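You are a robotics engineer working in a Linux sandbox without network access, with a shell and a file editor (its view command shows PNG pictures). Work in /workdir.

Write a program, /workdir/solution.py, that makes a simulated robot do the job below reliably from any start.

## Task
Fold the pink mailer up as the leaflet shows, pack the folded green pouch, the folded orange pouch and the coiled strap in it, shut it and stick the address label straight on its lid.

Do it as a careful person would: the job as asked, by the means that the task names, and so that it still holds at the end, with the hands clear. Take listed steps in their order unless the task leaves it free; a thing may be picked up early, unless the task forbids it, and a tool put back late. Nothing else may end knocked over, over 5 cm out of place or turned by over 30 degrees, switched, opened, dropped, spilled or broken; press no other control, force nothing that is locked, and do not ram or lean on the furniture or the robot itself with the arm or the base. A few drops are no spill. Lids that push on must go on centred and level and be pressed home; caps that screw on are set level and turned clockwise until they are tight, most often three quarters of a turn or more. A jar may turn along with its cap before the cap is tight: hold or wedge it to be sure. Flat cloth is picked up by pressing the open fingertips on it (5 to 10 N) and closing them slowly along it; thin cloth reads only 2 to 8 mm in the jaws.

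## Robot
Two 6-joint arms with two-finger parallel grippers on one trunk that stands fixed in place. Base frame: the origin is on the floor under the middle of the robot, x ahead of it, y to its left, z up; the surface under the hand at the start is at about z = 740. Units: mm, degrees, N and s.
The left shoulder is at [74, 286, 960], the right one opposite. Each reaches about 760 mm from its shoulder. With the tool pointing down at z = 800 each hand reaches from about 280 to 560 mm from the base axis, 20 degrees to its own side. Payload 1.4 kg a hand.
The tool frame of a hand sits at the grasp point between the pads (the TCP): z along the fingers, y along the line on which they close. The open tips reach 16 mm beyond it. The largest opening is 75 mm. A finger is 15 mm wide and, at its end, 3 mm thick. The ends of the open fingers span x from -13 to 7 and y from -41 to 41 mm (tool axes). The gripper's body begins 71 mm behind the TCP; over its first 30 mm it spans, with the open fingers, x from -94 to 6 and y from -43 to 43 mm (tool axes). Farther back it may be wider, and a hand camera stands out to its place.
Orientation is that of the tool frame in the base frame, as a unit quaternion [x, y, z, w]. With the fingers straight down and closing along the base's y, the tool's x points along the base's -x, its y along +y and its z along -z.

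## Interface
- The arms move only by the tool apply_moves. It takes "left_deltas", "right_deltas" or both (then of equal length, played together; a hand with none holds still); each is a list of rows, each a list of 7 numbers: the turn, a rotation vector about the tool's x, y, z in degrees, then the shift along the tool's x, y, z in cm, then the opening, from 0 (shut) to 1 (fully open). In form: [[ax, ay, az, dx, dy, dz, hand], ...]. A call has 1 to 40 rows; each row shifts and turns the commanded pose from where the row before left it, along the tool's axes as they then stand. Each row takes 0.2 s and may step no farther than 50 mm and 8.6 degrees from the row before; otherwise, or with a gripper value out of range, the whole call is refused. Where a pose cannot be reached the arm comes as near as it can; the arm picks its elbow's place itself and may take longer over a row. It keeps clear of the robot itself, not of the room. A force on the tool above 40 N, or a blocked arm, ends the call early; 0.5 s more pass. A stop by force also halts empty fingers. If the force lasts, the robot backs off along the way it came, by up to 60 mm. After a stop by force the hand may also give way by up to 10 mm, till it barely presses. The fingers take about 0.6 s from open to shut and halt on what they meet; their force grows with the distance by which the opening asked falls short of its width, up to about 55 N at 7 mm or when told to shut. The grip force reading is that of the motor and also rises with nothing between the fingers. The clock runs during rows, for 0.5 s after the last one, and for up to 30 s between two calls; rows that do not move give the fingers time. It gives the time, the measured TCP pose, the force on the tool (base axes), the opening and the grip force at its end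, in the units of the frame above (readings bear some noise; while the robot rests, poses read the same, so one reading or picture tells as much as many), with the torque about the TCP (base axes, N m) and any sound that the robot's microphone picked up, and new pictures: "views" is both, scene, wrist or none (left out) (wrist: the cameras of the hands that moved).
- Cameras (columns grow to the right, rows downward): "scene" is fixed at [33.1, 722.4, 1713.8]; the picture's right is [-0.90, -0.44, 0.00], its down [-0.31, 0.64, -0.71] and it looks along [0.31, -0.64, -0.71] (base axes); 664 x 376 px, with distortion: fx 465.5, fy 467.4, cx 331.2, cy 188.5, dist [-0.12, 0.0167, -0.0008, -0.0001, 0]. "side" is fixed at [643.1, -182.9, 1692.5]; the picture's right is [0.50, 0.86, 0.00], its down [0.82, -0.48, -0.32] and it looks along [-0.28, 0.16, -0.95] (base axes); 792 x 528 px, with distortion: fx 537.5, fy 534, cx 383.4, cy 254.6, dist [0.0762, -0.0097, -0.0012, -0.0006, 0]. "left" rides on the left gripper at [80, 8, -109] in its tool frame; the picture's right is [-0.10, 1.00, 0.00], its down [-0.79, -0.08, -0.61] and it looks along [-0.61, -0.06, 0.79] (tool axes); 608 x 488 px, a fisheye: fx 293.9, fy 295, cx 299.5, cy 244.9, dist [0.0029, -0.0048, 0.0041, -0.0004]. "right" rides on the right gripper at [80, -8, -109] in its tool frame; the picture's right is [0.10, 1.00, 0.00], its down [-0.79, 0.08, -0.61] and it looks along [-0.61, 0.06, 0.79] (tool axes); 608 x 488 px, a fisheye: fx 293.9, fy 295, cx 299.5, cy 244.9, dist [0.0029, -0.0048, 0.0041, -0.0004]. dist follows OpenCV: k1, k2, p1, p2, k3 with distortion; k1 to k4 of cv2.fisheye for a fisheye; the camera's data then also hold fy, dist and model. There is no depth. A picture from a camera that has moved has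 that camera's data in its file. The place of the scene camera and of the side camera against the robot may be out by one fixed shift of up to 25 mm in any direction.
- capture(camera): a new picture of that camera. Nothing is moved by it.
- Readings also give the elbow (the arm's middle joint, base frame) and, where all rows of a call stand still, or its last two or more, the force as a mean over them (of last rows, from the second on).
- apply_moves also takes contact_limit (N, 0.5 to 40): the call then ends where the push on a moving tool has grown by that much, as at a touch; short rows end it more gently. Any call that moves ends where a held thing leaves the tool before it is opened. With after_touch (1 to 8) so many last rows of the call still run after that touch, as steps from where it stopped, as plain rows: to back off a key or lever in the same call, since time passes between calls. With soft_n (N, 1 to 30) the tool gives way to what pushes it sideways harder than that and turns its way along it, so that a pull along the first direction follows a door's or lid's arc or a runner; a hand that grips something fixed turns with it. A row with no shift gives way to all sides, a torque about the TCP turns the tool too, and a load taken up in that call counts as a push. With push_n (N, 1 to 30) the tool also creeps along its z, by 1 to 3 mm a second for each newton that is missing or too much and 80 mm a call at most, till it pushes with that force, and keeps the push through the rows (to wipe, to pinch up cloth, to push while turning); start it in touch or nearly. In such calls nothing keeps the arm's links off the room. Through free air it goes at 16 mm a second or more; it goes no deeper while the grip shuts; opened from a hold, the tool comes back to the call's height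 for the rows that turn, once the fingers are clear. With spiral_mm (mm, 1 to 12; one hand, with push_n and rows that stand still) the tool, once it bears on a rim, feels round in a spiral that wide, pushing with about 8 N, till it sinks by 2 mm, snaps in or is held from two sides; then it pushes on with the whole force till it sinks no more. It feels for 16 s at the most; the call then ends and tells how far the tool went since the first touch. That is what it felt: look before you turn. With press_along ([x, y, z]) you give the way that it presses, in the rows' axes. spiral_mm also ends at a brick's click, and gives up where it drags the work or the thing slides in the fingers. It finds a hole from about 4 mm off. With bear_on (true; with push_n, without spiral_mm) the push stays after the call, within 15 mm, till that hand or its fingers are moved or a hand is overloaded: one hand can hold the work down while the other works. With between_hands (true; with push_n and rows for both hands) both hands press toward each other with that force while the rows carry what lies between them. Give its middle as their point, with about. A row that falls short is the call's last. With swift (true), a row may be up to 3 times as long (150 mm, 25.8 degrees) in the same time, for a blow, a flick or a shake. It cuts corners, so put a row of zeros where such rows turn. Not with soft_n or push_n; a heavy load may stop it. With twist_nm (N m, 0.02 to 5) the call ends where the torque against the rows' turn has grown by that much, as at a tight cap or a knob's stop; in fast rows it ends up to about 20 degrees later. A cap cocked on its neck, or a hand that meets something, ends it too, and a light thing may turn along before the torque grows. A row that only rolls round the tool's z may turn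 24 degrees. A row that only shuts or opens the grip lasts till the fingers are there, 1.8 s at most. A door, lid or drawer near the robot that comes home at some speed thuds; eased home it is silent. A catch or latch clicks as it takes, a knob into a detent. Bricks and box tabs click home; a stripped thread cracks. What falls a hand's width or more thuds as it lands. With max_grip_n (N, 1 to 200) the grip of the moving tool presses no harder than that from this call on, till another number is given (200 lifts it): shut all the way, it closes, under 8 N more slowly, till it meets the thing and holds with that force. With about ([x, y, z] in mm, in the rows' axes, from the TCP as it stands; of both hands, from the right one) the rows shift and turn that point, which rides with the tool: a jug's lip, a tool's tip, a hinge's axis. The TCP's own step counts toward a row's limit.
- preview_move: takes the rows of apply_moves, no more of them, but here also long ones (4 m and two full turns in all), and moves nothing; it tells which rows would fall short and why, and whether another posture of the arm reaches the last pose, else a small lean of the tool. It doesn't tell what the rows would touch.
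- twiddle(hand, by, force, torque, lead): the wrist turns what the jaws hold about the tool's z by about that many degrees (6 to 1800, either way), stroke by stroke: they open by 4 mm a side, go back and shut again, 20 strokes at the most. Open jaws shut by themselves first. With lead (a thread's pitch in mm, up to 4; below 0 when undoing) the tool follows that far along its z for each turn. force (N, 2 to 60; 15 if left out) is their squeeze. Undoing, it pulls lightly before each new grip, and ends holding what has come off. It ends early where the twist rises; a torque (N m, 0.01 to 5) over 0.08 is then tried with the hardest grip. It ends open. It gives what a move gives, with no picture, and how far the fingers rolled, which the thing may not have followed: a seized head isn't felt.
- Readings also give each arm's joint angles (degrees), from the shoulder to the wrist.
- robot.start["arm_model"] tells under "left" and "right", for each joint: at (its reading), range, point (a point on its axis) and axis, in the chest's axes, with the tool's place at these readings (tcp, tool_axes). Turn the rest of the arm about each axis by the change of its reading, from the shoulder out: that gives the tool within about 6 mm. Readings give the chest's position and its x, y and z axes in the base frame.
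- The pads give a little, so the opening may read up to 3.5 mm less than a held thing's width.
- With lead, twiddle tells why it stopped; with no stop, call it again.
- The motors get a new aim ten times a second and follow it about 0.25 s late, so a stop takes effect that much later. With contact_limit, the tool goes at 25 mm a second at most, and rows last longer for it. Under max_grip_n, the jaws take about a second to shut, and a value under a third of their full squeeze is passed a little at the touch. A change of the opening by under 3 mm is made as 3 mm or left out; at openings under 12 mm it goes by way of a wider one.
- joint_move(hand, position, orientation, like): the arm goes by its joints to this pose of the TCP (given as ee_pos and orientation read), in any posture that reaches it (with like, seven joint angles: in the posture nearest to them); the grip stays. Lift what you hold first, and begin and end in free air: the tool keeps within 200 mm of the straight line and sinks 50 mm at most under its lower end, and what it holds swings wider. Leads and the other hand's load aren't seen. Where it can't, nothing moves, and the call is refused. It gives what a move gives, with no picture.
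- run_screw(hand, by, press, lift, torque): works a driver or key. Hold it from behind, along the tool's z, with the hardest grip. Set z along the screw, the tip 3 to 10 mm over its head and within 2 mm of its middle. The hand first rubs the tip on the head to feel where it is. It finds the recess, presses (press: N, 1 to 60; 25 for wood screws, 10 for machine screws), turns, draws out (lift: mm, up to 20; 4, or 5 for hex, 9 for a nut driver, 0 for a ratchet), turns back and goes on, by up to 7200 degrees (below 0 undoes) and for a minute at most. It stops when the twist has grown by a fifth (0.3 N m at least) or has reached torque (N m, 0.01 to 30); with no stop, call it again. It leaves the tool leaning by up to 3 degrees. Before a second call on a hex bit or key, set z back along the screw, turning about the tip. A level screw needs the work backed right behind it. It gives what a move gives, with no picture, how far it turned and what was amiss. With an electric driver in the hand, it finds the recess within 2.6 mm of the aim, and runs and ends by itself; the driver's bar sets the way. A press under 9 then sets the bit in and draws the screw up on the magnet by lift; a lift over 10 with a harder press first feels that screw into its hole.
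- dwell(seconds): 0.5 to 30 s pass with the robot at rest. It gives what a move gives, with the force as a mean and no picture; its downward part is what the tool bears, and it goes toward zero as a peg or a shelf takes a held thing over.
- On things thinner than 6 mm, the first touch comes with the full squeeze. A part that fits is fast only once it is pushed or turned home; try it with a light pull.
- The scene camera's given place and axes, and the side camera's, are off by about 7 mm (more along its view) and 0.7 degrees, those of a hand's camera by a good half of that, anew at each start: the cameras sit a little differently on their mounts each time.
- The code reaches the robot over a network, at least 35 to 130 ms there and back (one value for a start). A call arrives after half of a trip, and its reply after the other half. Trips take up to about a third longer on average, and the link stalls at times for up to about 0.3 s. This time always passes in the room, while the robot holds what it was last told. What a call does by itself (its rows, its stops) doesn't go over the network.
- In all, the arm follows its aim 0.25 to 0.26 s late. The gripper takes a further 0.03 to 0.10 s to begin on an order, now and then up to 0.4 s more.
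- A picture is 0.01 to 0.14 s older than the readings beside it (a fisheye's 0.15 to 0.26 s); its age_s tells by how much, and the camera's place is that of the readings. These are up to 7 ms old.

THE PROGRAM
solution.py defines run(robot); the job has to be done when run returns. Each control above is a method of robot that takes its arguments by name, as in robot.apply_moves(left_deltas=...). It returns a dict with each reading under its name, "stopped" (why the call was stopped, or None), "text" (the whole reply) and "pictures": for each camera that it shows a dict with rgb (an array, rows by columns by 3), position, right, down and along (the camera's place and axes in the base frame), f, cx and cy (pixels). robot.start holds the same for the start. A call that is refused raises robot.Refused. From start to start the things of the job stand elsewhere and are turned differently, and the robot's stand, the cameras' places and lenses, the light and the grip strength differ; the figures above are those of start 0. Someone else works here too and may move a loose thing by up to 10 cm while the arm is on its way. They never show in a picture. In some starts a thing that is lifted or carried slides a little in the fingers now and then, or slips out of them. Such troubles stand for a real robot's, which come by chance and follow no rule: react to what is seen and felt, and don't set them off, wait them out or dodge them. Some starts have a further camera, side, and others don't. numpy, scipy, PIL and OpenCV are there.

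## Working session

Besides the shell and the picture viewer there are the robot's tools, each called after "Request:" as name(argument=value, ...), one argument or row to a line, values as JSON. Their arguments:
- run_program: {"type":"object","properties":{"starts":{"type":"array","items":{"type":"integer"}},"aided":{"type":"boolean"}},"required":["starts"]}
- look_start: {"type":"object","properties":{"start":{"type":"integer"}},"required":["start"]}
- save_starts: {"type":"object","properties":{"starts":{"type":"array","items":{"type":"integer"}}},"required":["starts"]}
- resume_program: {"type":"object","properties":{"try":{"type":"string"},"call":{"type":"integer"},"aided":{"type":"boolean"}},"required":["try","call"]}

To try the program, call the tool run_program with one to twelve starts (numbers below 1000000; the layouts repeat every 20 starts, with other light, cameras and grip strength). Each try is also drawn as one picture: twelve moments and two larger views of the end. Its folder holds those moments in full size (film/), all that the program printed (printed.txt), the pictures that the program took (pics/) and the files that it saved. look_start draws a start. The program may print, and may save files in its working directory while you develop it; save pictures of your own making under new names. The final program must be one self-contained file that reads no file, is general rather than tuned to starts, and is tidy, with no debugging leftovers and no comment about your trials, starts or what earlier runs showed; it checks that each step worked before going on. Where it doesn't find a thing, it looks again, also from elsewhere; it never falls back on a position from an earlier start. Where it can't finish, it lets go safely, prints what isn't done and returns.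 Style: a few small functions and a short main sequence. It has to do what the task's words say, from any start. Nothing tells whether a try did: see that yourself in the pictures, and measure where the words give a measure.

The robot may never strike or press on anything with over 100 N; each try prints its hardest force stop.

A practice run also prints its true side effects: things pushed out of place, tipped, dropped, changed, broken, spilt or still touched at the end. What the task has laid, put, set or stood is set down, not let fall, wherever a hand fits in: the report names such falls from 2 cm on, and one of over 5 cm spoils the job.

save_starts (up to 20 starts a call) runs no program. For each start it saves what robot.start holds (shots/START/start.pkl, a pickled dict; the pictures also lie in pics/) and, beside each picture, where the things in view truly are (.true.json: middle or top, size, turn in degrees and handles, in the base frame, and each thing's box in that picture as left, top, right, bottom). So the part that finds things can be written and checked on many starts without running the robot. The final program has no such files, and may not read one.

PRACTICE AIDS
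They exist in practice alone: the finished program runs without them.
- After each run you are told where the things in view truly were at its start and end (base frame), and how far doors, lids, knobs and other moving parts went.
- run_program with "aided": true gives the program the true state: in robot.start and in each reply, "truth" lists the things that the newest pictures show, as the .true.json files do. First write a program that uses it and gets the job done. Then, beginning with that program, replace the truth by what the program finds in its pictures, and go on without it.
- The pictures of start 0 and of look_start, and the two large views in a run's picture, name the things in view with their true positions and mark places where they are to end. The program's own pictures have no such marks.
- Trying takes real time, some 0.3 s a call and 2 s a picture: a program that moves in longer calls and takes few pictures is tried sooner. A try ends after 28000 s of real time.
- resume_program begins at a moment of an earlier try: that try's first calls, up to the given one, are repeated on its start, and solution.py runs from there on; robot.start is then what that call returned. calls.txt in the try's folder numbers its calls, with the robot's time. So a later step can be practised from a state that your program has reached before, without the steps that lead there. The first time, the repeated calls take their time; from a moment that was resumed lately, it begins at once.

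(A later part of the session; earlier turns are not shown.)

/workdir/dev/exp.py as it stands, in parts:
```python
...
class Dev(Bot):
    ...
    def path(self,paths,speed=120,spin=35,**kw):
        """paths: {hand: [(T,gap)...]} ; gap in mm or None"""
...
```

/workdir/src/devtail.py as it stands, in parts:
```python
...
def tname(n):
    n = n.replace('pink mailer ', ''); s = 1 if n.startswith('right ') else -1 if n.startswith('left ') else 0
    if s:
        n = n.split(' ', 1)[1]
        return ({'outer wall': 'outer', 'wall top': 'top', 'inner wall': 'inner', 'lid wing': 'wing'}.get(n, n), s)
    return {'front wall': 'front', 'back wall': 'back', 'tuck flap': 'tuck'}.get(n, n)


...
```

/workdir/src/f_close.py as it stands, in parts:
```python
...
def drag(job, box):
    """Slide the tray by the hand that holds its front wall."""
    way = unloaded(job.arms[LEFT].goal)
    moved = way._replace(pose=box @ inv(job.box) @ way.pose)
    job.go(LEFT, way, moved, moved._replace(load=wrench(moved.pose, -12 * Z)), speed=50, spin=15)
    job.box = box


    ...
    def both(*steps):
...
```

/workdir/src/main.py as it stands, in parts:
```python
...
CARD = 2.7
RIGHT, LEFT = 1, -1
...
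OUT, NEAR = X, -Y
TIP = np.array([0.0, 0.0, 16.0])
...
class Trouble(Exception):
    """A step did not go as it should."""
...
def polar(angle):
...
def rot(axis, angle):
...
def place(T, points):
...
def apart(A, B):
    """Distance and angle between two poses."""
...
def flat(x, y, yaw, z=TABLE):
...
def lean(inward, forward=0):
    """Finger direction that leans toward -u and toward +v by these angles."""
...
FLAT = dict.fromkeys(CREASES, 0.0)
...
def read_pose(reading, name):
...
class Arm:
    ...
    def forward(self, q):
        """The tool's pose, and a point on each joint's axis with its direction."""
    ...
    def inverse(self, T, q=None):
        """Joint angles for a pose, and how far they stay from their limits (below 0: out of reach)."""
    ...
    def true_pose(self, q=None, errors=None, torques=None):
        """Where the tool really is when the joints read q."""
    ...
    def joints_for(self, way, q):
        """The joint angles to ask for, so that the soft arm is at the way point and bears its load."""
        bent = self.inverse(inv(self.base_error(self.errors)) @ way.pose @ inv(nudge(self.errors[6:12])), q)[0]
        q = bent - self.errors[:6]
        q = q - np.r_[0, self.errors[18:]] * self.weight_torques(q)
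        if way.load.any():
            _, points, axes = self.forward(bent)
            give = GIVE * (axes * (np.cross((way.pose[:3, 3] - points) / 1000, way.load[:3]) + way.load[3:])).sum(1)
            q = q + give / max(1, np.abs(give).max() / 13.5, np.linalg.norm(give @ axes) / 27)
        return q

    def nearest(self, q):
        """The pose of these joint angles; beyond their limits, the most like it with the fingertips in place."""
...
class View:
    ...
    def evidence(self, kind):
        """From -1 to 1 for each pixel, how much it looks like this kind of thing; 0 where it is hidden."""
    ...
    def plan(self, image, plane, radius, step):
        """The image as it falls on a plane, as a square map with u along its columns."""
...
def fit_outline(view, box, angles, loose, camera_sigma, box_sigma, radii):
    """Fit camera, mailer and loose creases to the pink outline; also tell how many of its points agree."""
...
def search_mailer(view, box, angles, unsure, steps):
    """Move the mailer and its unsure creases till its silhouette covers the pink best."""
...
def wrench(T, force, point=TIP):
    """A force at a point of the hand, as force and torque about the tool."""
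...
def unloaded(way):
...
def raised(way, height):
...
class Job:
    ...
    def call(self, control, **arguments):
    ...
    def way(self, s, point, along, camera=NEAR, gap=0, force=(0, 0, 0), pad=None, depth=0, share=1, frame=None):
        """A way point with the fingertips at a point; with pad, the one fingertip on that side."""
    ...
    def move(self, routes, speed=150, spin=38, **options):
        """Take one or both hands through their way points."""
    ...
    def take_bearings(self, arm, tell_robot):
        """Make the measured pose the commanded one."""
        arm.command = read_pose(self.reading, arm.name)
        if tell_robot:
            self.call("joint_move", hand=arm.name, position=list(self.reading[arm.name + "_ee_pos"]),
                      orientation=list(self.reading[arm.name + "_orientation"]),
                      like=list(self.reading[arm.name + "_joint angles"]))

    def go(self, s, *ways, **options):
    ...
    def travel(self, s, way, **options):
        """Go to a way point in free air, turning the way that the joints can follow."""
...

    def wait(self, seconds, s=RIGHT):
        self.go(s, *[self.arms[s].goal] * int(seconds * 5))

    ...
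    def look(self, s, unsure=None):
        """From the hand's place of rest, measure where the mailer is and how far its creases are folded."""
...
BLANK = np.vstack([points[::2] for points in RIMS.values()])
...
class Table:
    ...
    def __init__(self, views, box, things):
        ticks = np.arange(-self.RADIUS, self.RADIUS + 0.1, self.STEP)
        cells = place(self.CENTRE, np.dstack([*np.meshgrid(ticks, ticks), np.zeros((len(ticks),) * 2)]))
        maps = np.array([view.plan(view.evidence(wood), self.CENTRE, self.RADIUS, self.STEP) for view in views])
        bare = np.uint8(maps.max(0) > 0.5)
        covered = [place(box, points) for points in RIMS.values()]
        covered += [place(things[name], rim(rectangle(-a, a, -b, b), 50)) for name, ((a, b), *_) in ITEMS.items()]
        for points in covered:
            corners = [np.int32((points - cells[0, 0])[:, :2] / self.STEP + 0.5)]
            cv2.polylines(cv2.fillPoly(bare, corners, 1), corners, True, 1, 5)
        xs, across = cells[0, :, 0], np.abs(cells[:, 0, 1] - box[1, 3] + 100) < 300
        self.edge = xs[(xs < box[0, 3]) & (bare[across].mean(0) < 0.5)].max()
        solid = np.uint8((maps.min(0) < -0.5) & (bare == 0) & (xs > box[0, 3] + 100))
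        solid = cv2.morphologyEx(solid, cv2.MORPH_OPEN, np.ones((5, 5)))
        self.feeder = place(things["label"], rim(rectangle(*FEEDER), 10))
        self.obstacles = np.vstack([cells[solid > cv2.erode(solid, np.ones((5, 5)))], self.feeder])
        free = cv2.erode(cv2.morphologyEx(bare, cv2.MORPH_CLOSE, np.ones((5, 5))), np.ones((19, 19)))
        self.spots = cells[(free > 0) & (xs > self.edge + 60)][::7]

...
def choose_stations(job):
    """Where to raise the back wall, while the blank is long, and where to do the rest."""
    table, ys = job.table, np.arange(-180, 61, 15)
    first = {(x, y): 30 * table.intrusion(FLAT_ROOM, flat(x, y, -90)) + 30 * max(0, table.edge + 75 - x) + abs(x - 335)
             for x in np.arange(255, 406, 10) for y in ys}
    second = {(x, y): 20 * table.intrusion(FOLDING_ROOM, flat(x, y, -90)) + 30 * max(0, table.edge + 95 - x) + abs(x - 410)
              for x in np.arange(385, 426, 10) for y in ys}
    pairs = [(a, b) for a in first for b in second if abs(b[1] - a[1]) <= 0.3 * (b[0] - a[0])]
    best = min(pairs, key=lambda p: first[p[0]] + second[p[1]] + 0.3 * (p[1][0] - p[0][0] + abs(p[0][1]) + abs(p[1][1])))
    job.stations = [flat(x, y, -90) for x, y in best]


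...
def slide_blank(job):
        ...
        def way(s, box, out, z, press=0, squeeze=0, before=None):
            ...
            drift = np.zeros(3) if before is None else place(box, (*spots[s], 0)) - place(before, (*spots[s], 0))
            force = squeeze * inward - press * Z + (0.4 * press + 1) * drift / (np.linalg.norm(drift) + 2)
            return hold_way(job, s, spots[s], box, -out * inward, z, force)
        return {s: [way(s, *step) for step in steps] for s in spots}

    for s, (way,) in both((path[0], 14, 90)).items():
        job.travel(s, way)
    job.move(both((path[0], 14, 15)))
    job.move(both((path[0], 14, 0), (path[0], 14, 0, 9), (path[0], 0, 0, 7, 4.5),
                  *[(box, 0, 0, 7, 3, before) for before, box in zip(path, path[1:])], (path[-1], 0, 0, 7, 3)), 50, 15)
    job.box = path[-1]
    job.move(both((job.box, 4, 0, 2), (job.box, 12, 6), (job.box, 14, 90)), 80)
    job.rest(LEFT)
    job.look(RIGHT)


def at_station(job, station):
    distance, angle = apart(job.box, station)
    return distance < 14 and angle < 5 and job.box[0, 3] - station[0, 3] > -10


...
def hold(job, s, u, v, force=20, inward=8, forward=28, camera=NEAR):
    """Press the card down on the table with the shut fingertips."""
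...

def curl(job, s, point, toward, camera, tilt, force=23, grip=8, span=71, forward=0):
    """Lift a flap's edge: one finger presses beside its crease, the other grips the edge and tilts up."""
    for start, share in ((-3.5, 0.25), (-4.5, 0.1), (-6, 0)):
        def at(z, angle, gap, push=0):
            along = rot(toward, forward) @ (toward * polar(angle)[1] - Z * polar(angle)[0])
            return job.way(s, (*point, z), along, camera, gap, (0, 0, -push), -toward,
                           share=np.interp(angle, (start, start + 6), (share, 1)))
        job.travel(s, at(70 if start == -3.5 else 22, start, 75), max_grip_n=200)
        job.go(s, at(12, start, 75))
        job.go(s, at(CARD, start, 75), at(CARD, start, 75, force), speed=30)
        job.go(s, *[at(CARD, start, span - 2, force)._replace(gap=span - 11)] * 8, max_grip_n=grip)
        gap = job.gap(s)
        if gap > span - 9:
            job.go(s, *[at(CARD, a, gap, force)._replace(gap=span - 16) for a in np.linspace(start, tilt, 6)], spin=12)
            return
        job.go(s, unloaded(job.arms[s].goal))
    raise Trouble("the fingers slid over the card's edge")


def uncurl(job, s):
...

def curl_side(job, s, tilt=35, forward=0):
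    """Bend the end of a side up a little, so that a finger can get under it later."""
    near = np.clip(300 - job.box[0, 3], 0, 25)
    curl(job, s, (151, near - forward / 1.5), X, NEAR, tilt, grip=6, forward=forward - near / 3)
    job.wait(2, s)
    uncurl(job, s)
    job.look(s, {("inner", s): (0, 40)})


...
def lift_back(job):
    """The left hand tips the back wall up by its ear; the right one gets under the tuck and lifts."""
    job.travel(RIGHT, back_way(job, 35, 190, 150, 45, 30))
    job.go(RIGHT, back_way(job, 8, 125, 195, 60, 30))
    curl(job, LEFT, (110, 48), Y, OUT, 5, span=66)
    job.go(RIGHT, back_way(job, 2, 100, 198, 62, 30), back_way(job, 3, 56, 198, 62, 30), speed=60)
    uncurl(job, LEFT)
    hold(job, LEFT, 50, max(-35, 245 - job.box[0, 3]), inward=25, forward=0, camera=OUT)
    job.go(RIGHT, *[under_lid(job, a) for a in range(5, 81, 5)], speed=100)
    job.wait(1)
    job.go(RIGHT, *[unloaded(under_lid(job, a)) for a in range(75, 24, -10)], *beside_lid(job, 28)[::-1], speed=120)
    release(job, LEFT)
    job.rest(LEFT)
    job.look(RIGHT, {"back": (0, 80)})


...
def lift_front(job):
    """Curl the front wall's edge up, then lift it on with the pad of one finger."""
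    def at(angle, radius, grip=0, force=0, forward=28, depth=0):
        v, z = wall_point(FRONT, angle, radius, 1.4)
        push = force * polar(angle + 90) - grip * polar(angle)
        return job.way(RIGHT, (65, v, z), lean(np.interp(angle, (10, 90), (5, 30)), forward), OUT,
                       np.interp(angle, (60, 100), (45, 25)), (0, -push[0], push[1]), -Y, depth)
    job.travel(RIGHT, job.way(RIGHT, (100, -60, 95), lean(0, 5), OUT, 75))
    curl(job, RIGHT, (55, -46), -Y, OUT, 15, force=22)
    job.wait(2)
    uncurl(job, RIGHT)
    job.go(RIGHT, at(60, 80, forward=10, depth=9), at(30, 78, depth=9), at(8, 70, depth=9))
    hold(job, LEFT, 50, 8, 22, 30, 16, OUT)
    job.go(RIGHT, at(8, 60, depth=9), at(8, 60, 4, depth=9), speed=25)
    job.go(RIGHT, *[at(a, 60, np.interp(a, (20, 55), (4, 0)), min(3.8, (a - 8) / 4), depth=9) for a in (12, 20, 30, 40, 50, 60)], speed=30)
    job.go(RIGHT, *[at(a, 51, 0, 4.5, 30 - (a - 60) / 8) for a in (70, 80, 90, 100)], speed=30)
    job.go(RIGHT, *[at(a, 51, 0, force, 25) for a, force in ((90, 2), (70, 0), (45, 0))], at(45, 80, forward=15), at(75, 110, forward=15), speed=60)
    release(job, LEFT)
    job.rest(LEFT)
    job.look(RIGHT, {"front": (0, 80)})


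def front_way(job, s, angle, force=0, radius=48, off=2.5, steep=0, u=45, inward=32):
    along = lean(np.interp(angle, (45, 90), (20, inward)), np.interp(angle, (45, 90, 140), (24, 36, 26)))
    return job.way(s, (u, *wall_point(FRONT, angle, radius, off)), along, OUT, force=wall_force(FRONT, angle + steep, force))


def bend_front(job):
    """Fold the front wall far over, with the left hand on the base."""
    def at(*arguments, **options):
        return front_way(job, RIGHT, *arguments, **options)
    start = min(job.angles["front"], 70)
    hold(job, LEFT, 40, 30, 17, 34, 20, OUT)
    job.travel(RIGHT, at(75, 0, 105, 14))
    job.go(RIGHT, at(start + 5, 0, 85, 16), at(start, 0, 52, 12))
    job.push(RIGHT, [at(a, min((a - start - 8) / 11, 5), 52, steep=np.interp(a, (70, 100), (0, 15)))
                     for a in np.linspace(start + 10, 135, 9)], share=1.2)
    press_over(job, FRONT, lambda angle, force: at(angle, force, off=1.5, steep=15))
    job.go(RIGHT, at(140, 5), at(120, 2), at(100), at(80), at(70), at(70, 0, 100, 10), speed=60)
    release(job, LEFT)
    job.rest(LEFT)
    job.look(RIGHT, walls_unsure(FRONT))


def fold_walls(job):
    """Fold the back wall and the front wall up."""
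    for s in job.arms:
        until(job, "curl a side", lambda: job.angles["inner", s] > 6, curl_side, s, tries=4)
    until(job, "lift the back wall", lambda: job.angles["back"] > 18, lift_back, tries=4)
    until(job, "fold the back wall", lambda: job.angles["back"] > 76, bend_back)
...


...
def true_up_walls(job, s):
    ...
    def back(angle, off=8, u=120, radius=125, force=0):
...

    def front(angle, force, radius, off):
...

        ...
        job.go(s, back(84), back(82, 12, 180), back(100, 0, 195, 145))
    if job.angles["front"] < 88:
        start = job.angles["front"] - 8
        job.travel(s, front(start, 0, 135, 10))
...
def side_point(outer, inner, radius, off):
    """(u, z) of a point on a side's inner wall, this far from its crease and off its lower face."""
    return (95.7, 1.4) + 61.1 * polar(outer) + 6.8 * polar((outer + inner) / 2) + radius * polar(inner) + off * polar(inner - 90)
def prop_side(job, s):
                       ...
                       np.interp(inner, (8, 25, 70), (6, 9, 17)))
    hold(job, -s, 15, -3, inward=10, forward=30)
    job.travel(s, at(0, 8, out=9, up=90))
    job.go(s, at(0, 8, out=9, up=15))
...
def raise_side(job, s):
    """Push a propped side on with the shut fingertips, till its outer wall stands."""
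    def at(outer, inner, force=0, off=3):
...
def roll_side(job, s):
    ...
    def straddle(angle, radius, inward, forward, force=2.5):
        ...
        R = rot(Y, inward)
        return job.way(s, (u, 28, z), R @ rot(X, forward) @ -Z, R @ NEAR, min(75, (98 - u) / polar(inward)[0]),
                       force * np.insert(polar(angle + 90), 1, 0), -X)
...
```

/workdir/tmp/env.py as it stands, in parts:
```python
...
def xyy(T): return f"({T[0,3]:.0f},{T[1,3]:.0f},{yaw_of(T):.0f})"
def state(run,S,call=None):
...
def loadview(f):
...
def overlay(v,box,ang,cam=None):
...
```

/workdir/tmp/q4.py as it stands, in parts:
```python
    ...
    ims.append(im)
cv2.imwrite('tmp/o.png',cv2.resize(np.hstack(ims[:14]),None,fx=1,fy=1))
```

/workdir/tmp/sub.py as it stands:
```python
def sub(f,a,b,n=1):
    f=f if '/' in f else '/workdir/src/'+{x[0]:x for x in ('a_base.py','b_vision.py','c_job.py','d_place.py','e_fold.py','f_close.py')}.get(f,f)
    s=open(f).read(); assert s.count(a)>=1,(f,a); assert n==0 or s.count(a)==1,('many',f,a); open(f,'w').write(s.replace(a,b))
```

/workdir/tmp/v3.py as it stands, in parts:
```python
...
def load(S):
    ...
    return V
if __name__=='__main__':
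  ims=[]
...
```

```bash
cd /workdir; grep -n "def " dev/s2.py | tr '\n' ' ' | cut -c1-1500; echo; sed -n '/def hold/,/^def [a-z_]*(/p' dev/s2.py | head -20; grep -n "hold(" runs/058*/solution.py runs/059*/solution.py runs/06[0-2]*/solution.py | cut -c1-220; sed -n 1,200p tmp/dry.py | cut -c1-200
```

```text
2:def frame(x,y,yaw): return pose(rot(Z,yaw),[x,y,740]) 3:def D(ln,az): return np.array([-np.sin(np.radians(ln))*np.cos(np.radians(az)),np.sin(np.radians(ln))*np.sin(np.radians(az)),-np.cos(np.radians(ln))]) 5:def hold(b,s,u=45,v=0,F=20,ln=8,fw=20,x=NEAR,z=2.7): 8:def unhold(b,s,d=85): 10:def curl(b,s,p,d,x,tilt,F=23,grip=6,fw=0): 12:    def C(z,t,g,f=0): return b.W(s,[*p,z],rot(d,fw)@(-Z*polar(t)[0]+d*polar(t)[1]),x=x,gap=g,pad=-d,force=(0,0,-f),at=np.interp(t,(-3,3),(.35,1))) 16:def uncurl(b,s): 18:def precurl(b,s): 21:def wallpt(k,a,r,off=0): 23:def wallf(k,a,f,steep=0): 25:def back_wall(b): 26:    def P(a,u,r,ln,az,f=0,off=0,steep=0): return b.W(1,[u,*wallpt(1,a,r,off)],D(ln,az),force=wallf(1,a,f,steep)) 40:def cage_front(b,G): 47:def front_curl(b): 49:def front_wall(b): 50:    def P(a,r,n=0,f=0,ln=28,depth=0): 58:def angle(b,h,k): 60:def fpush(b,s,a,f=0,r=48,off=2.5,steep=0,u=30): 62:def front_over(b): 72:def earway(b,s,k,e,off=5,f=0,hgt=20,r=40,wall=84): 77:def ear(b,s,k,e0=-20,peak=150): 82:def bpush(b,s,a,off=9,u=78,r=42,f=0): return b.W(s,[u,*wallpt(1,a,r,off)],D(52,0),force=wallf(1,a,f)) 83:def restore(b,s): 90:def raise_(b,s): 92:    def C(al,ga,r,ln,f=0,gap=0,az=30): 98:def straddle(b,s,ga,r,ln,fw=22,f=0,slack=1,v=-5): 103:def palm(b,s,z,f,gap,fw=48,v=34): 106:def roll(b,s): 118:def ready(b,*S): b.path({HAND[s]:[b.W(s,[200,-50,120],D(25,50))] for s in S}) 119:def hold(b,s,u=45,v=-5,F=20,ln=8,fw=28,x=NEAR,z=2.7): 122:def curl(b,s,p,d,x,tilt,F=23,grip=6,fw=0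,span=71

def hold(b,s,u=45,v=0,F=20,ln=8,fw=20,x=NEAR,z=2.7):
    h=HAND[s]; H=lambda dz,f=0:b.W(s,[u,v,z+dz],L(-ln,fw),x=x,force=(0,0,-f))
    b.path({h:[H(85),H(12)]}); b.path({h:[H(0),H(0,F)]},30); b.tell(h,'hold')
def unhold(b,s,d=85):
def hold(b,s,u=45,v=-5,F=20,ln=8,fw=28,x=NEAR,z=2.7):
    h=HAND[s]; H=lambda dz,f=0:b.W(s,[u,v,z+dz],L(-ln,fw),x=x,force=(0,0,-f))
    b.path({h:[H(85),H(12)]}); b.path({h:[H(0),H(0,F)]},30); b.tell(h,'hold')
def curl(b,s,p,d,x,tilt,F=23,grip=6,fw=0,span=71):
runs/059_start1/solution.py:7:    b.path({'left':[b.back('left',70),]}); unhold(b,1); ready(b,1); b.look('clear',('right',),True)
runs/060_start1/solution.py:6:    hold(b,-1,15,-3,fw=30,ln=10)
# dry run of src/main.py with stubbed vision: python tmp/dry.py START [hits]
exec(open('/workdir/tmp/env.py').read())
import traceback,inspect
from scipy.spatial import ConvexHull
from scipy.spatial.transform import Rotation as Rot
np.set_printoptions(precision=0,suppress=True,linewidth=200)
S=int(sys.argv[1]); HITS='hits' in sys.argv; VERB='v' in sys.argv
st=pickle.load(open(f'shots/{S}/start.pkl','rb')); TR={}
for f in glob.glob(f'shots/{S}/pics/*.true.json'): TR.update({t['name']:t for t in json.load(open(f))['things']})
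NM={"green pouch": "folded green pouch", "orange pouch": "folded orange pouch", "strap": "coiled strap", "label": "address label", "mailer": "pink mailer"}
W={k:flat(*TR[n]['centre'][:2],TR[n]['yaw']) for k,n in NM.items()}
RUN=[int(f[5:8]) for f in sorted(glob.glob(f'runs/*_start{S}/state000.pkl')) if len(glob.glob(f[:-7]+'*.pkl'))>2]
SJ=surveyed(RUN[0],S) if RUN else None
if SJ: W=dict(SJ.things,mailer=SJ.box)
def where():
    n=[f"{f.name}:{f.lineno}" for f in traceback.extract_stack() if f.filename=='main' and f.name not in('call','play','move','go','push','until','run','<lambda>','<genexpr>')]
    return '>'.join(n[1:][-3:] or n)
def stack(): return [f.name for f in traceback.extract_stack()]
class Fake:
    class Refused(Exception): pass
    def __init__(s):
        s.start=st; s.A={h:Arm(st,k) for h,k in(('right',1),('left',-1))}; s.t=0; s.n=0
    def reply(s,**k):
        r=dict(text='',stopped=None,time_s=s.t,**k); s.n+=1
        for h,a in s.A.items():
            r[h+'_ee_pos']=a.command[:3,3]; r[h+'_orientation']=Rot.from_matrix(a.command[:3,:3]).as_quat(); r[h+'_joint angles']=np.insert(a.joints,2,0); r[h+'_finger_gap']=a.gap; r[h+'_ft_force']=np
        return r
    def apply_moves(s,**k):
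        for h,a in s.A.items():
            rows=k.get(h+'_deltas')
            if not rows: continue
            assert len(rows)<=40; n=len(rows)
            for r in rows:
                assert np.linalg.norm(r[:3])<8.6 and np.linalg.norm(r[3:6])<5,r
                a.command=a.command@pose(rot(np.array(r[:3]),1),np.array(r[3:6])*10); a.gap=r[6]*75
            a.joints=a.inverse(a.command,a.joints)[0]
        s.t+=n*.2+.6; r=s.reply()
        if 'roll_side' in stack(): r['text']='heard: click, click'
        return r
    def capture(s,camera): s.t+=.1; return s.reply(pictures={camera:st['pictures'][camera]})
    def joint_move(s,**k): return s.reply()
def grid(poly,step=4):
    P=np.array(poly,float); lo,hi=P.min(0),P.max(0)
    out=[(u,v,CARD/2) for u in np.arange(lo[0],hi[0],step) for v in np.arange(lo[1],hi[1],step) if cv2.pointPolygonTest(P.astype(np.float32),(u,v),False)>0]
    return np.vstack([out,rim(poly,3,CARD/2)])
GRID={n:grid(p[3]) for n,p in PANELS.items()}
def cyl(a,b,r,n=10):
    a,b=np.array(a,float),np.array(b,float); d=unit(b-a); e=unit(np.cross(d,[.3,.5,.8])); f=np.cross(d,e)
    return [p+r*(np.cos(t)*e+np.sin(t)*f) for p in(a,b) for t in np.arange(n)*2*np.pi/n]
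def parts(arm,q,T,gap):
    g=gap/2; H={}
    for s in(1,-1):
        H[f'tip{s:+d}']=block((-6,7),(s*g,s*(g+2.8)),(16,))+block((-33,7),(s*g,s*(g+7)),(-9,))
        H[f'fin{s:+d}']=block((-33,7),(s*g,s*(g+7)),(-9,))+block((-94,7),(s*g,s*(g+27)),(-50,-62))
    H['body']=block((-94,7),(-48,48),(-65,-101)); H['neck']=cyl((-44,0,-100),(-44,0,-166),32)
    H['cam']=block((62,105),(-25,25),(-100,-135)); H['stalk']=block((0,70),(-15,15),(-112,-130))
    H={k:place(T,v) for k,v in H.items()}
    F,P,A=arm.forward(q); E=T@inv(F); P=place(E,P); A=A@E[:3,:3].T; o=place(T,[-44,0,-166])
    H['wrist']=np.array(cyl(o-40*A[4],o+75*A[4],30)); H['fore']=np.array(cyl(P[3],P[2],36))
    return H
def hull_gap(A,B):
    D=(A[:,None]-B[None]).reshape(-1,3); x=D[np.argmin((D**2).sum(1))]; best=-99
    for _ in range(40):
        n=np.linalg.norm(x)
        if n<.05: break
        d=D@x/n; s=D[d.argmin()]; best=max(best,d.min())
        if n-best<.5: break
        e=s-x; x=x+e*np.clip(-x@e/(e@e),0,1)
    return max(best,-1)
def near(A,B,lim=20):
    best=(99,'')
    for k1,V1 in A.items():
        for k2,V2 in B.items():
            if (V1.min(0)-V2.max(0)).max()<lim and (V2.min(0)-V1.max(0)).max()<lim: best=min(best,(round(hull_gap(V1,V2)),k1+'|'+k2))
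    return best
REC=[]; jf=Arm.joints_for
def joints_for(arm,way,q):
    out=jf(arm,way,q); REC.append((arm.side,way,out)); return out
Arm.joints_for=joints_for; mv=Job.move
def move(job,routes,*a,**k):
    REC.clear(); now={s:(arm.goal,arm.joints) for s,arm in job.arms.items()}; mv(job,routes,*a,**k); bad={}; n=len(routes); N=len(REC)//n
    def note(key,v,lim,*more):
        if v<lim: bad[key]=min(bad.get(key,(999,)),(round(v),*more))
    for i in range(N):
        for s,way,q in REC[i*n:i*n+n]:
            arm=job.arms[s]; now[s]=(way,q); m=np.minimum(q-arm.limits[:,0],arm.limits[:,1]-q)
            note(arm.name[0]+':ik',m.min(),4,f'j{m.argmin()}',i)
            if apart(arm.forward(q)[0],way.pose)[0]>25 and not way.load.any(): note(arm.name[0]+':far',-1,0,i)
        if i%2 and i<N-1: continue
        H={s:parts(job.arms[s],q,w.pose,w.gap) for s,(w,q) in now.items()}
        for s in routes:
            h='lr'[s>0]; V=np.vstack(list(H[s].values())); note(h+':bar',np.hypot(np.maximum(V[:,0]-110,0),np.maximum(np.abs(V[:,2]-890)-30,0)).min(),45,i); note(h+':pole',np.hypot(V[:,0],V[:,1]).min(
            for p in('body','cam','wrist','fore'): note(h+':table',H[s][p][:,2].min()-740,10 if VERB else 3,p,i)
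            v,key=near(H[s],{'feeder':place(W['label'],block((-60,60),(-16,102),(0,75)))}); note(h+':feeder',v,8,key,i)
            if job.table is not None and job.table.obstacles is not None:
                O=job.table.obstacles[:-len(job.table.feeder)]
                O=O[np.linalg.norm(O[:,None]-job.table.feeder[None],axis=2).min(1)>90]
                if len(O): low=V[V[:,2]<900]; low=low-X*(low[:,2:]-740)*.3; len(low) and note(h+':leaflet',np.linalg.norm(low[:,None,:2]-O[None,::3,:2],axis=2).min(),12,i)
            if HITS and job.box is not None:
                F=panel_frames(job.angles)
                for p,V in H[s].items():
                    if p[:3]=='tip' and 'travel' not in stack(): continue
                    V=place(inv(job.box),V); lo,hi=V.min(0)-12,V.max(0)+12; eq=None
                    for name,G in GRID.items():
                        P=place(F[name],G); P=P[((P>lo)&(P<hi)).all(1)]
                        if len(P):
                            eq=ConvexHull(V).equations if eq is None else eq
                            note(h+':'+(name if isinstance(name,str) else 'LR'[name[1]>0]+name[0]),(P@eq[:,:3].T+eq[:,3]).max(1).min()-1.35,(1 if p[:3] in('fin',) and 'travel' not in stack() else 7),p
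        v,key=near(H[1],H[-1]); note('ARMS',v,14 if VERB else 4,key,i)
    if bad and 'wait' not in stack(): print('   ',where(),f'n={N}',' '.join(f"{k}={','.join(map(str,v))}" for k,v in bad.items()))
Job.move=move
EXPECT={'prop_side':lambda j,s:{('outer',s):45,('top',s):5,('inner',s):12},'curl_side':lambda j,s:{('inner',s):10},'lift_back':lambda j,s:{'back':35},'lift_front':lambda j,s:{'front':42},'shove':lambd
def look(job,s,unsure=None):
    job.rest(s); job.view(s)
    for n in stack():
        if n in EXPECT: job.angles.update(EXPECT[n](job,s))
Job.look=look
Job.view=lambda job,s:(job.wait(.2,s),job.call('capture',camera=job.arms[s].name))[1] and None
Job.fixed_views=lambda job:[]
def gap(job,s):
    n=stack(); fr=[f for f in inspect.stack(0) if f.function in('holds','pack_item')]
    if 'curl' in n: return 66
    if 'grab' in n or 'crease_tuck' in n or 'roll_side' in n: return 2.2
    if fr: return 2*ITEMS[fr[0].frame.f_locals['name']].half_size[1]-2
    return job.arms[s].gap
Job.gap=gap
fa=felt_angle
felt_angle=lambda job,end:fa(job,end)*0+150
Arm.true_pose0=Arm.true_pose
def tp(arm,q=None,*a):
    return arm.goal.pose if q is None and hasattr(arm,'goal') else arm.true_pose0(q,*a)
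Arm.true_pose=tp
def find(name,views,plane,radius,*a):
    n=stack()
    if 'label_in_hand' in n or 'label_is_on' in n: return .6,plane
    if 'set_aside' in n or 'pack_item' in n: return .6,plane
    return .6,W[name]
find_exactly=lambda name,views,plane,radius:find(name,views,plane,radius)
def calibrate(job):
    for s,count in ((RIGHT,5),(LEFT,5),(RIGHT,1)):
        park(job,-s); ways=viewpoints(job,s,count)
        if len(ways)<count: print('    viewpoints',s,len(ways))
        for way in ways: job.travel(s,way); job.view(s)
    job.sightings+=[0]*11
T0=Table
def Table(views,box,things):
    if SJ: return SJ.table
    A={a.name:a for a in(Arm(st,1),Arm(st,-1))}; V=[]
    for cam,p in st['pictures'].items():
        V.append(View(p,camera_pose(p),[x for h,a in A.items() for x in (a.solids(75)[2:-2] if h==cam else a.solids(75))]))
    return T0(V,box,things)
fake=Fake()
for name in """choose_stations pick set_aside slide_blank curl_side lift_back bend_back shove lift_front bend_front fold_ears prop_side roll_side seat_side pack_item fold_wing crease_tuck bend_tuck sh
    def mk(f,name):
        def g(job,*a,**k):
            if VERB or name in('set_aside','slide_blank','push_mailer'): print(f'{fake.t:4.0f} {fake.n}',name,*[x for x in a if isinstance(x,(int,str))],xyy(job.box))
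            out=f(job,*a,**k)
            if name=='choose_stations': print('stations',*map(xyy,job.stations))
            if name=='pick' and VERB: print('   grip',xyy(out[0]),tuple(out[1]))
            if name=='set_aside': print('   ->',xyy(job.things[a[0]]))
            return out
        return g
    if name in globals(): globals()[name]=mk(globals()[name],name)
print('== start',S,{k:xyy(v) for k,v in W.items()}); t0=time.time(); run(fake); print('time',round(fake.t),'calls',fake.n,'cpu',round(time.time()-t0))
```

```bash
cd /workdir; ls runs/072_start1/v*.jpg | tail -32 | xargs -n1 basename | tr '\n' ' '; cat > tmp/ov.py <<'E'
# ov.py run start call... : overlay of the refitted outline with true angles
exec(open('/workdir/tmp/env.py').read())
def tname(n):
    n = n.replace('pink mailer ', ''); s = 1 if n.startswith('right ') else -1 if n.startswith('left ') else 0
    if s:
        n = n.split(' ', 1)[1]
        return ({'outer wall': 'outer', 'wall top': 'top', 'inner wall': 'inner', 'lid wing': 'wing'}.get(n, n), s)
    return {'front wall': 'front', 'back wall': 'back', 'tuck flap': 'tuck'}.get(n, n)
def tang(d): return {**FLAT,**{tname(n):t['now'] for n,t in d['truth'].items() if 'now' in t and tname(n) in FLAT}}
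if __name__=='__main__':
    run,S=sys.argv[1:3]; ims=[]
    for c in sys.argv[3:]:
        f=glob.glob(f'runs/{run}_start{S}/v{int(c):03d}_*.jpg')[0]; v,d=loadview(f); A=tang(d)
        box,_=search_mailer(v,d['box'],A,{},((8,2),(3,1)))
        cam,box,A2,n,share=fit_outline(v,box,A,[],(1.0,.25),20.,(10,6,4,3))
        print(c,n,round(share,2),xyy(box)); ims.append(overlay(v,box,A2,cam))
    cv2.imwrite('tmp/o.png',np.vstack([np.hstack(ims[i:i+2]) for i in range(0,len(ims),2)]))
E
python3 tmp/ov.py 072 1 262 284 304 322
```

```text
v126_right.jpg v137_right.jpg v147_left.jpg v157_left.jpg v177_right.jpg v196_right.jpg v203_right.jpg v224_right.jpg v246_right.jpg v262_right.jpg v264_right.jpg v282_right.jpg v284_left.jpg v286_left.jpg v304_left.jpg v306_left.jpg v308_right.jpg v322_left.jpg v342_scene.jpg v342_side.jpg v352_right.jpg v365_scene.jpg v365_side.jpg v375_right.jpg v384_scene.jpg v384_side.jpg v395_right.jpg v415_scene.jpg v415_side.jpg v425_right.jpg v427_scene.jpg v427_side.jpg 262 167 0.89 (393,-0,-82)
284 82 0.59 (400,-1,-81)
304 91 0.62 (395,-2,-82)
322 106 0.59 (394,1,-83)
```

View /workdir/tmp/o.png

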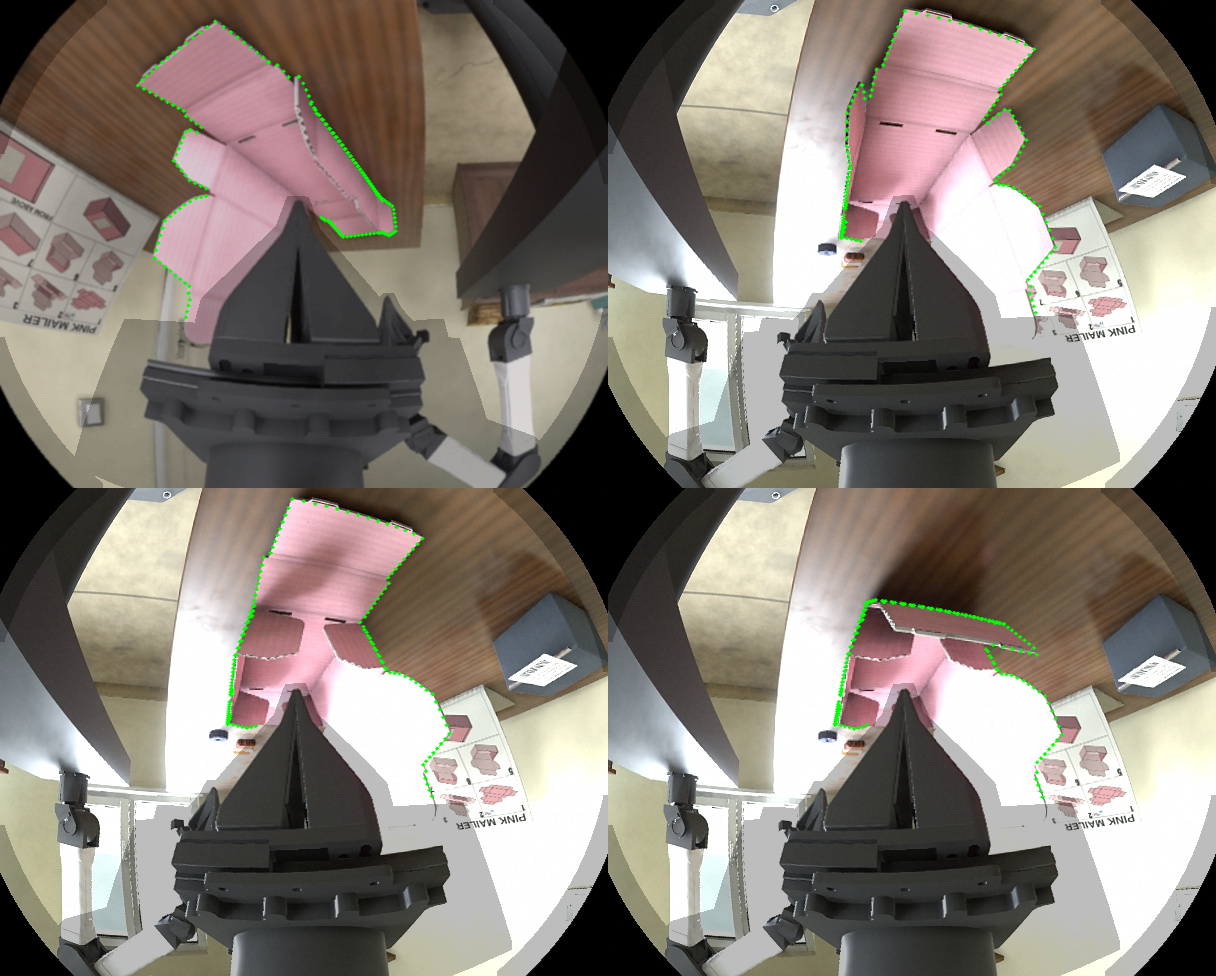

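```bash
cd /workdir; cat > tmp/q4.py <<'E'
exec(open('/workdir/tmp/env.py').read())
def give(job,s,way):
    arm=job.arms[s]; q0=arm.inverse(way.pose)[0]; a=arm.joints_for(unloaded(way),q0); b=arm.joints_for(way,q0)
    return q0.round(),(b-a).round(1),np.round(apart(arm.forward(a)[0],arm.nearest(b))),np.minimum(b-arm.limits[:,0],arm.limits[:,1]-b).min().round()
for S,c in((7,310),(1,246)):
    job=state(72,S,c)[0]; print(xyy(job.box))
    for u,v,F,i,f,side in((40,30,17,34,20,0),(40,30,17,34,20,6),(5,30,19,30,16,3),(5,30,19,30,20,0),(0,8,22,30,16,0)):
        print((u,v,F,i,f,side),*give(job,LEFT,job.way(LEFT,(u,v,CARD),lean(i,f),OUT,force=(0,-side,-F))))
print(job.arms[LEFT].limits.T)
for d in sorted(glob.glob('runs/07[0-9]_start*')):
    fs=sorted(glob.glob(d+'/state*.pkl'))
    if len(fs)<3: continue
    job=pickle.load(open(fs[2],'rb'))[0]; n=int(fs[2][-7:-4])
    V=[loadview(f)[0] for f in sorted(glob.glob(d+'/v*.jpg')) if 41<int(f.split('/v')[-1][:3])<=n]+[v for v,_ in job.views]
    C=flat(420,-60,0); R=720; st=6
    maps=np.array([v.plan(v.evidence(wood),C,R,st) for v in V]); ticks=np.arange(-R,R+.1,st); xs=ticks+420; ys=ticks-60
    prof=maps[:,np.abs(ys+50)<300].mean((0,1)); rise=np.convolve(prof,[1,1,0,-1,-1],'same'); near=place(job.box,BLANK)[:,0].min()
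    ok=(xs>near-90)&(xs<near+15)
    print(d,round(near),job.table.edge,xs[ok][rise[ok].argmax()],(rise[ok]*100).round())
E
python3 tmp/q4.py
```

```text
(418,16,-81)
(40, 30, 17, 34, 20, 0) [ 31.  36. 122. -14.  77. -51.] [ 0.   5.8  3.9 12.1  0.5  1.4] [126.  22.] 50.0
(40, 30, 17, 34, 20, 6) [ 31.  36. 122. -14.  77. -51.] [ 1.1  5.   4.2 13.5 -2.7  2.1] [130.  24.] 50.0
(5, 30, 19, 30, 16, 3) [ 35.  40. 110.  -1.  80. -47.] [ 0.8  6.9  5.  13.5 -1.9  1.9] [148.  26.] 61.0
(5, 30, 19, 30, 20, 0) [ 37.  39. 113.  -6.  83. -47.] [ 0.   6.9  4.5 12.5 -0.9  1.6] [142.  24.] 59.0
(0, 8, 22, 30, 16, 0) [ 38.  38. 114.  -4.  81. -44.] [ 0.   7.7  5.1 13.3 -0.2  1.5] [153.  26.] 57.0
(394,-1,-82)
(40, 30, 17, 34, 20, 0) [ 35.  35. 125. -15.  79. -49.] [ 0.   5.7  3.8 11.6  0.4  1.3] [120.  21.] 48.0
(40, 30, 17, 34, 20, 6) [ 35.  35. 125. -15.  79. -49.] [ 1.1  5.1  4.3 13.5 -2.9  2.1] [128.  24.] 47.0
(5, 30, 19, 30, 16, 3) [ 39.  39. 112.  -3.  81. -45.] [ 0.8  7.1  5.1 13.5 -2.1  1.9] [146.  26.] 59.0
(5, 30, 19, 30, 20, 0) [ 41.  38. 115.  -7.  85. -45.] [ 0.   6.7  4.5 11.9 -1.   1.5] [133.  23.] 57.0
(0, 8, 22, 30, 16, 0) [ 42.  37. 115.  -5.  82. -42.] [ 0.   7.6  5.  12.6 -0.3  1.3] [145.  26.] 56.0
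[[-148.  -88.   15.  -88.    2. -118.]
 [ 173.  118.  175.   88.  178.  118.]]
runs/071_start1 260 240.0 252.0 [ -2.   0.  -1.  -2.  -2.   1.   3.   3.   4.   7.  20.  48.  78.  80.  46.   4. -21.]
runs/071_start3 194 168.0 192.0 [-2.  3.  5.  5.  2. -1. -3. -5. -7. -8. -7. -5.  4. 57. 90. 63. -5.]
runs/071_start9 179 138.0 144.0 [ -1.   0.   0.  -0.  -1.  -5.  -6.  27.  99. 137. 107.  39.   1. -21. -57. -78. -72. -47.]
runs/072_start1 260 240.0 252.0 [ -2.  -1.  -1.  -2.  -2.   0.   2.   2.   3.   7.  19.  46.  74.  78.  48.   8. -18.]
runs/072_start4 313 264.0 300.0 [  3.   2.  -2.  -5.  -3.   0.   1.   1.   2.   5.  23.  64. 101.  89.  34. -15. -28.]
runs/072_start6 224 216.0 234.0 [-7. -6. -6. -5. -5. -5. -3. -3. -3. -2. -1. -2. -3. -5. -6. -3.  3.]
runs/072_start7 217 234.0 228.0 [-8. -7. -5. -3. -3. -3. -3. -2.  0.  1. -0. -1.  0.  3.  4.  5. 10.]
```

```bash
cd /workdir; cat > tmp/e1.py <<'E'
exec(open('/workdir/tmp/sub.py').read())
sub('d','''        xs, across = cells[0, :, 0], np.abs(cells[:, 0, 1] - box[1, 3] + 100) < 300
        self.edge = xs[(xs < box[0, 3]) & (bare[across].mean(0) < 0.5)].max()
''','''        xs, front = cells[0, :, 0], place(box, BLANK)[:, 0].min()
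        rise = np.convolve(maps[:, np.abs(cells[:, 0, 1] + 50) < 300].mean((0, 1)), [1, 1, 0, -1, -1], "same")
        self.edge = xs[np.argmax(rise * (np.abs(xs - front + 15) < 80))]
''')
sub('d','30 * max(0, table.edge + 75 - x) + abs(x - 335)','30 * max(0, table.edge + 68 - x) + abs(x - 335)')
sub('d','abs(x - 410)','abs(x - 400)')
sub('d','''    job.move(both((path[0], 14, 0), (path[0], 14, 0, 9), (path[0], 0, 0, 7, 4.5),
                  *[(box, 0, 0, 7, 3, before) for before, box in zip(path, path[1:])], (path[-1], 0, 0, 7, 3)), 50, 15)
    job.box = path[-1]
''','''    job.move(both((path[0], 14, 0), (path[0], 14, 0, 9), (path[0], 0, 0, 7, 4.5),
                  *[(box, 0, 0, 7, 3, before) for before, box in zip(path, path[1:])]), 50, 15)
    job.box = path[-1]
    job.catch_up(RIGHT, LEFT)
''')
sub('d','''    job.move(both((job.box, 4, 0, 2), (job.box, 12, 6), (job.box, 14, 90)), 80)''','''    job.move(both((job.box, 0, 0, 7, 3), (job.box, 4, 0, 2), (job.box, 12, 6), (job.box, 14, 90)), 80)''')
sub('d','return distance < 14 and angle < 5 and job.box[0, 3] - station[0, 3] > -10','return distance < 18 and angle < 5 and job.box[0, 3] - station[0, 3] > -10')
sub('c','''    def wait(self, seconds, s=RIGHT):''','''    def catch_up(self, *sides):
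        """Push sideways a little harder till the fingertips have made up what friction held them back."""
        for _ in range(4):
            lags = {s: (place(self.arms[s].goal.pose, TIP) - place(self.arms[s].true_pose(), TIP)) * (1, 1, 0) for s in sides}
            if max(np.linalg.norm(lag) for lag in lags.values()) < 7:
                return
            goals = {s: self.arms[s].goal for s in sides}
            self.move({s: [goal._replace(load=goal.load + wrench(goal.pose, 1.5 * lags[s] / max(np.linalg.norm(lags[s]), 10)))] * 2
                       for s, goal in goals.items()})

    def wait(self, seconds, s=RIGHT):''')
sub('a','np.abs(give).max() / 13.5, np.linalg.norm(give @ axes) / 27','np.abs(give).max() / 12.8, np.linalg.norm(give @ axes) / 26')
sub('c','''        arm.command = read_pose(self.reading, arm.name)
        if tell_robot:
            self.call("joint_move", hand=arm.name, position=list(self.reading[arm.name + "_ee_pos"]),
                      orientation=list(self.reading[arm.name + "_orientation"]),
                      like=list(self.reading[arm.name + "_joint angles"]))
''','''        measured = read_pose(self.reading, arm.name)
        if tell_robot:
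            self.call("joint_move", hand=arm.name, position=list(self.reading[arm.name + "_ee_pos"]),
                      orientation=list(self.reading[arm.name + "_orientation"]),
                      like=list(self.reading[arm.name + "_joint angles"]))
        arm.command = measured
''')
# curl
sub('e','''def curl(job, s, point, toward, camera, tilt, force=23, grip=8, span=71, forward=0):
    """Lift a flap's edge: one finger presses beside its crease, the other grips the edge and tilts up."""
    for start, share in ((-3.5, 0.25), (-4.5, 0.1), (-6, 0)):
        def at(z, angle, gap, push=0):
            along = rot(toward, forward) @ (toward * polar(angle)[1] - Z * polar(angle)[0])
            return job.way(s, (*point, z), along, camera, gap, (0, 0, -push), -toward,
                           share=np.interp(angle, (start, start + 6), (share, 1)))
        job.travel(s, at(70 if start == -3.5 else 22, start, 75), max_grip_n=200)
        job.go(s, at(12, start, 75))
        job.go(s, at(CARD, start, 75), at(CARD, start, 75, force), speed=30)
        job.go(s, *[at(CARD, start, span - 2, force)._replace(gap=span - 11)] * 8, max_grip_n=grip)
        gap = job.gap(s)
        if gap > span - 9:
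            job.go(s, *[at(CARD, a, gap, force)._replace(gap=span - 16) for a in np.linspace(start, tilt, 6)], spin=12)
            return
        job.go(s, unloaded(job.arms[s].goal))
    raise Trouble("the fingers slid over the card's edge")
''','''def curl(job, s, point, toward, camera, tilt, force=23, span=71, forward=0):
    """Lift a flap's edge: one finger presses beside its crease, the other grips the edge and tilts up."""
    def at(z, angle, gap, push=0, draw=0):
        along = rot(toward, forward) @ (toward * polar(angle)[1] - Z * polar(angle)[0])
        return job.way(s, (*point, z), along, camera, gap, -push * Z - draw * toward, -toward,
                       share=np.interp(angle, (-3.5, 2.5), (0.25, 1)))

    job.travel(s, at(70, -3.5, 75), max_grip_n=200)
    for start, end in ((-3.5, -0.5), (-4.5, -1.5), (-3.5, 0.5)):
        job.go(s, at(14, start, 75), max_grip_n=200)
        job.go(s, at(CARD, start, 75), at(CARD, start, 75, force), speed=30)
        job.go(s, *[at(CARD, a, span - 2, force, 2)._replace(gap=span - 11) for a in np.linspace(start, end, 14)], max_grip_n=8)
        gap = job.gap(s)
        if gap > span - 9:
            job.go(s, *[at(CARD, a, gap, force)._replace(gap=span - 19) for a in (2.5, tilt)], spin=18)
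            if job.gap(s) > span - 16:
                return
        job.go(s, raised(job.arms[s].goal, 0), raised(job.arms[s].goal, 14))
    raise Trouble("the fingers slid over the card's edge")
''')
sub('e','''def curl_side(job, s, tilt=35, forward=0):''','''def curl_side(job, s, tilt=33, forward=0):''')
sub('e','''X, NEAR, tilt, grip=6, forward=forward - near / 3)
    job.wait(2, s)
    uncurl(job, s)
    job.look(s, {("inner", s): (0, 40)})
''','''X, NEAR, tilt, forward=forward - near / 3)
    job.wait(1.4, s)
    uncurl(job, s)
    job.done.add(("curl", s))
    job.angles["inner", s] = 10
    job.look(s)
''')
sub('e','lambda: job.angles["inner", s] > 6, curl_side','lambda: ("curl", s) in job.done, curl_side')
sub('e','hold(job, LEFT, 50, max(-35, 245 - job.box[0, 3]), inward=25','hold(job, LEFT, 50, max(-35, max(245, job.table.edge + 35) - job.box[0, 3]), inward=25')
# front wall
sub('e','return job.way(RIGHT, (65, v, z), lean(np.interp(angle, (10, 90), (5, 30)), forward), OUT,','return job.way(RIGHT, (78, v, z), lean(np.interp(angle, (10, 90), (5, 30)), forward), OUT,')
sub('e','''    hold(job, LEFT, 50, 8, 22, 30, 16, OUT)
    job.go(RIGHT, at(8, 60, depth=9), at(8, 60, 4, depth=9), speed=25)
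    job.go(RIGHT, *[at(a, 60, np.interp(a, (20, 55), (4, 0)), min(3.8, (a - 8) / 4), depth=9) for a in (12, 20, 30, 40, 50, 60)], speed=30)
''','''    hold(job, LEFT, 15, 8, 22, 28, 14, OUT)
    job.go(RIGHT, at(8, 60, depth=9), at(8, 60, 5.5, depth=9), speed=25)
    job.go(RIGHT, *[at(a, 60, np.interp(a, (10, 55), (5.5, 0)), min(3.6, (a - 8) / 5), depth=9) for a in (12, 20, 30, 40, 50, 60)], speed=25)
''')
sub('e','steep=0, u=45, inward=32):','steep=0, u=76, inward=32):')
sub('e','hold(job, LEFT, 40, 30, 17, 34, 20, OUT)','hold(job, LEFT, 10, 28, 19, 30, 17, OUT)')
sub('e','np.linspace(start + 10, 135, 9)], share=1.2)','np.linspace(start + 10, 135, 9)], share=0.5)')
# roll
sub('e','''    hold(job, -s, 15, -3, inward=10, forward=30)
    true_up_walls''','''    hold(job, -s, 27, -3, inward=13, forward=28)
    true_up_walls''')
sub('e','min(75, (98 - u) / polar(inward)[0])','min(75, (np.interp(angle, (140, 180), (104, 98.5)) - u) / polar(inward)[0])')
sub('e','start = job.angles["front"] - 8','start = min(job.angles["front"] - 8, 62)')
sub('e','''    if job.angles["front"] < 88:
        start''','''    if job.angles["front"] < 98:
        start''')
E
python3 tmp/e1.py; cat tmp/dr.sh; OPT="hits v" tmp/dr.sh 1 2>&1 | sed -n '/lift_front/,/pack_item/p' | cut -c1-200
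```

```text
#!/bin/bash
# dr.sh S... : dry runs, two at a time, condensed
cd /workdir; (cd src; cat a_base.py b_vision.py c_job.py d_place.py e_fold.py f_close.py > main.py)
echo "$@" | tr ' ' '\n' | xargs -P2 -I{} sh -c "timeout 500 python tmp/dry.py {} $OPT > tmp/dry_{}.txt 2>&1"
for S in "$@"; do echo "== $S"; grep -v '^== ' tmp/dry_$S.txt | grep -Ev '^    [^ ]+ n=[0-9]+ [lr]:bar=(2[0-9]|[34][0-9]),[0-9]+$' | cut -c1-150 | head -${N:-30}; done
 277 184 lift_front (385,0,-90)
    lift_front:1432 n=15 r:bar=34,0 ARMS=-1,fin-1|body,10
    lift_front:1433 n=8 ARMS=8,fin-1|body,0
    lift_front:1434 n=13 ARMS=-1,fin-1|body,4
    lift_front:1435>release:1255 n=11 ARMS=0,fin-1|body,10
 319 205 bend_front (385,0,-90)
    bend_front:1453 n=10 r:bar=36,0 ARMS=9,fin+1|body,9
    bend_front:1455>press_over:1335 n=10 ARMS=7,fin+1|body,2
    bend_front:1455>press_over:1341 n=2 ARMS=3,fin+1|body,1
    bend_front:1456 n=14 ARMS=5,fin+1|body,0 r:front=-3,fin+1,4 r:Rfront ear=-1,fin+1,4 r:bar=31,12
 346 220 fold_ears 1 (385,0,-90)
    fold_ears:1509>fold_ear:1492 n=4 r:Rback ear=1,fin+1,3
 388 240 fold_ears -1 (385,0,-90)
```

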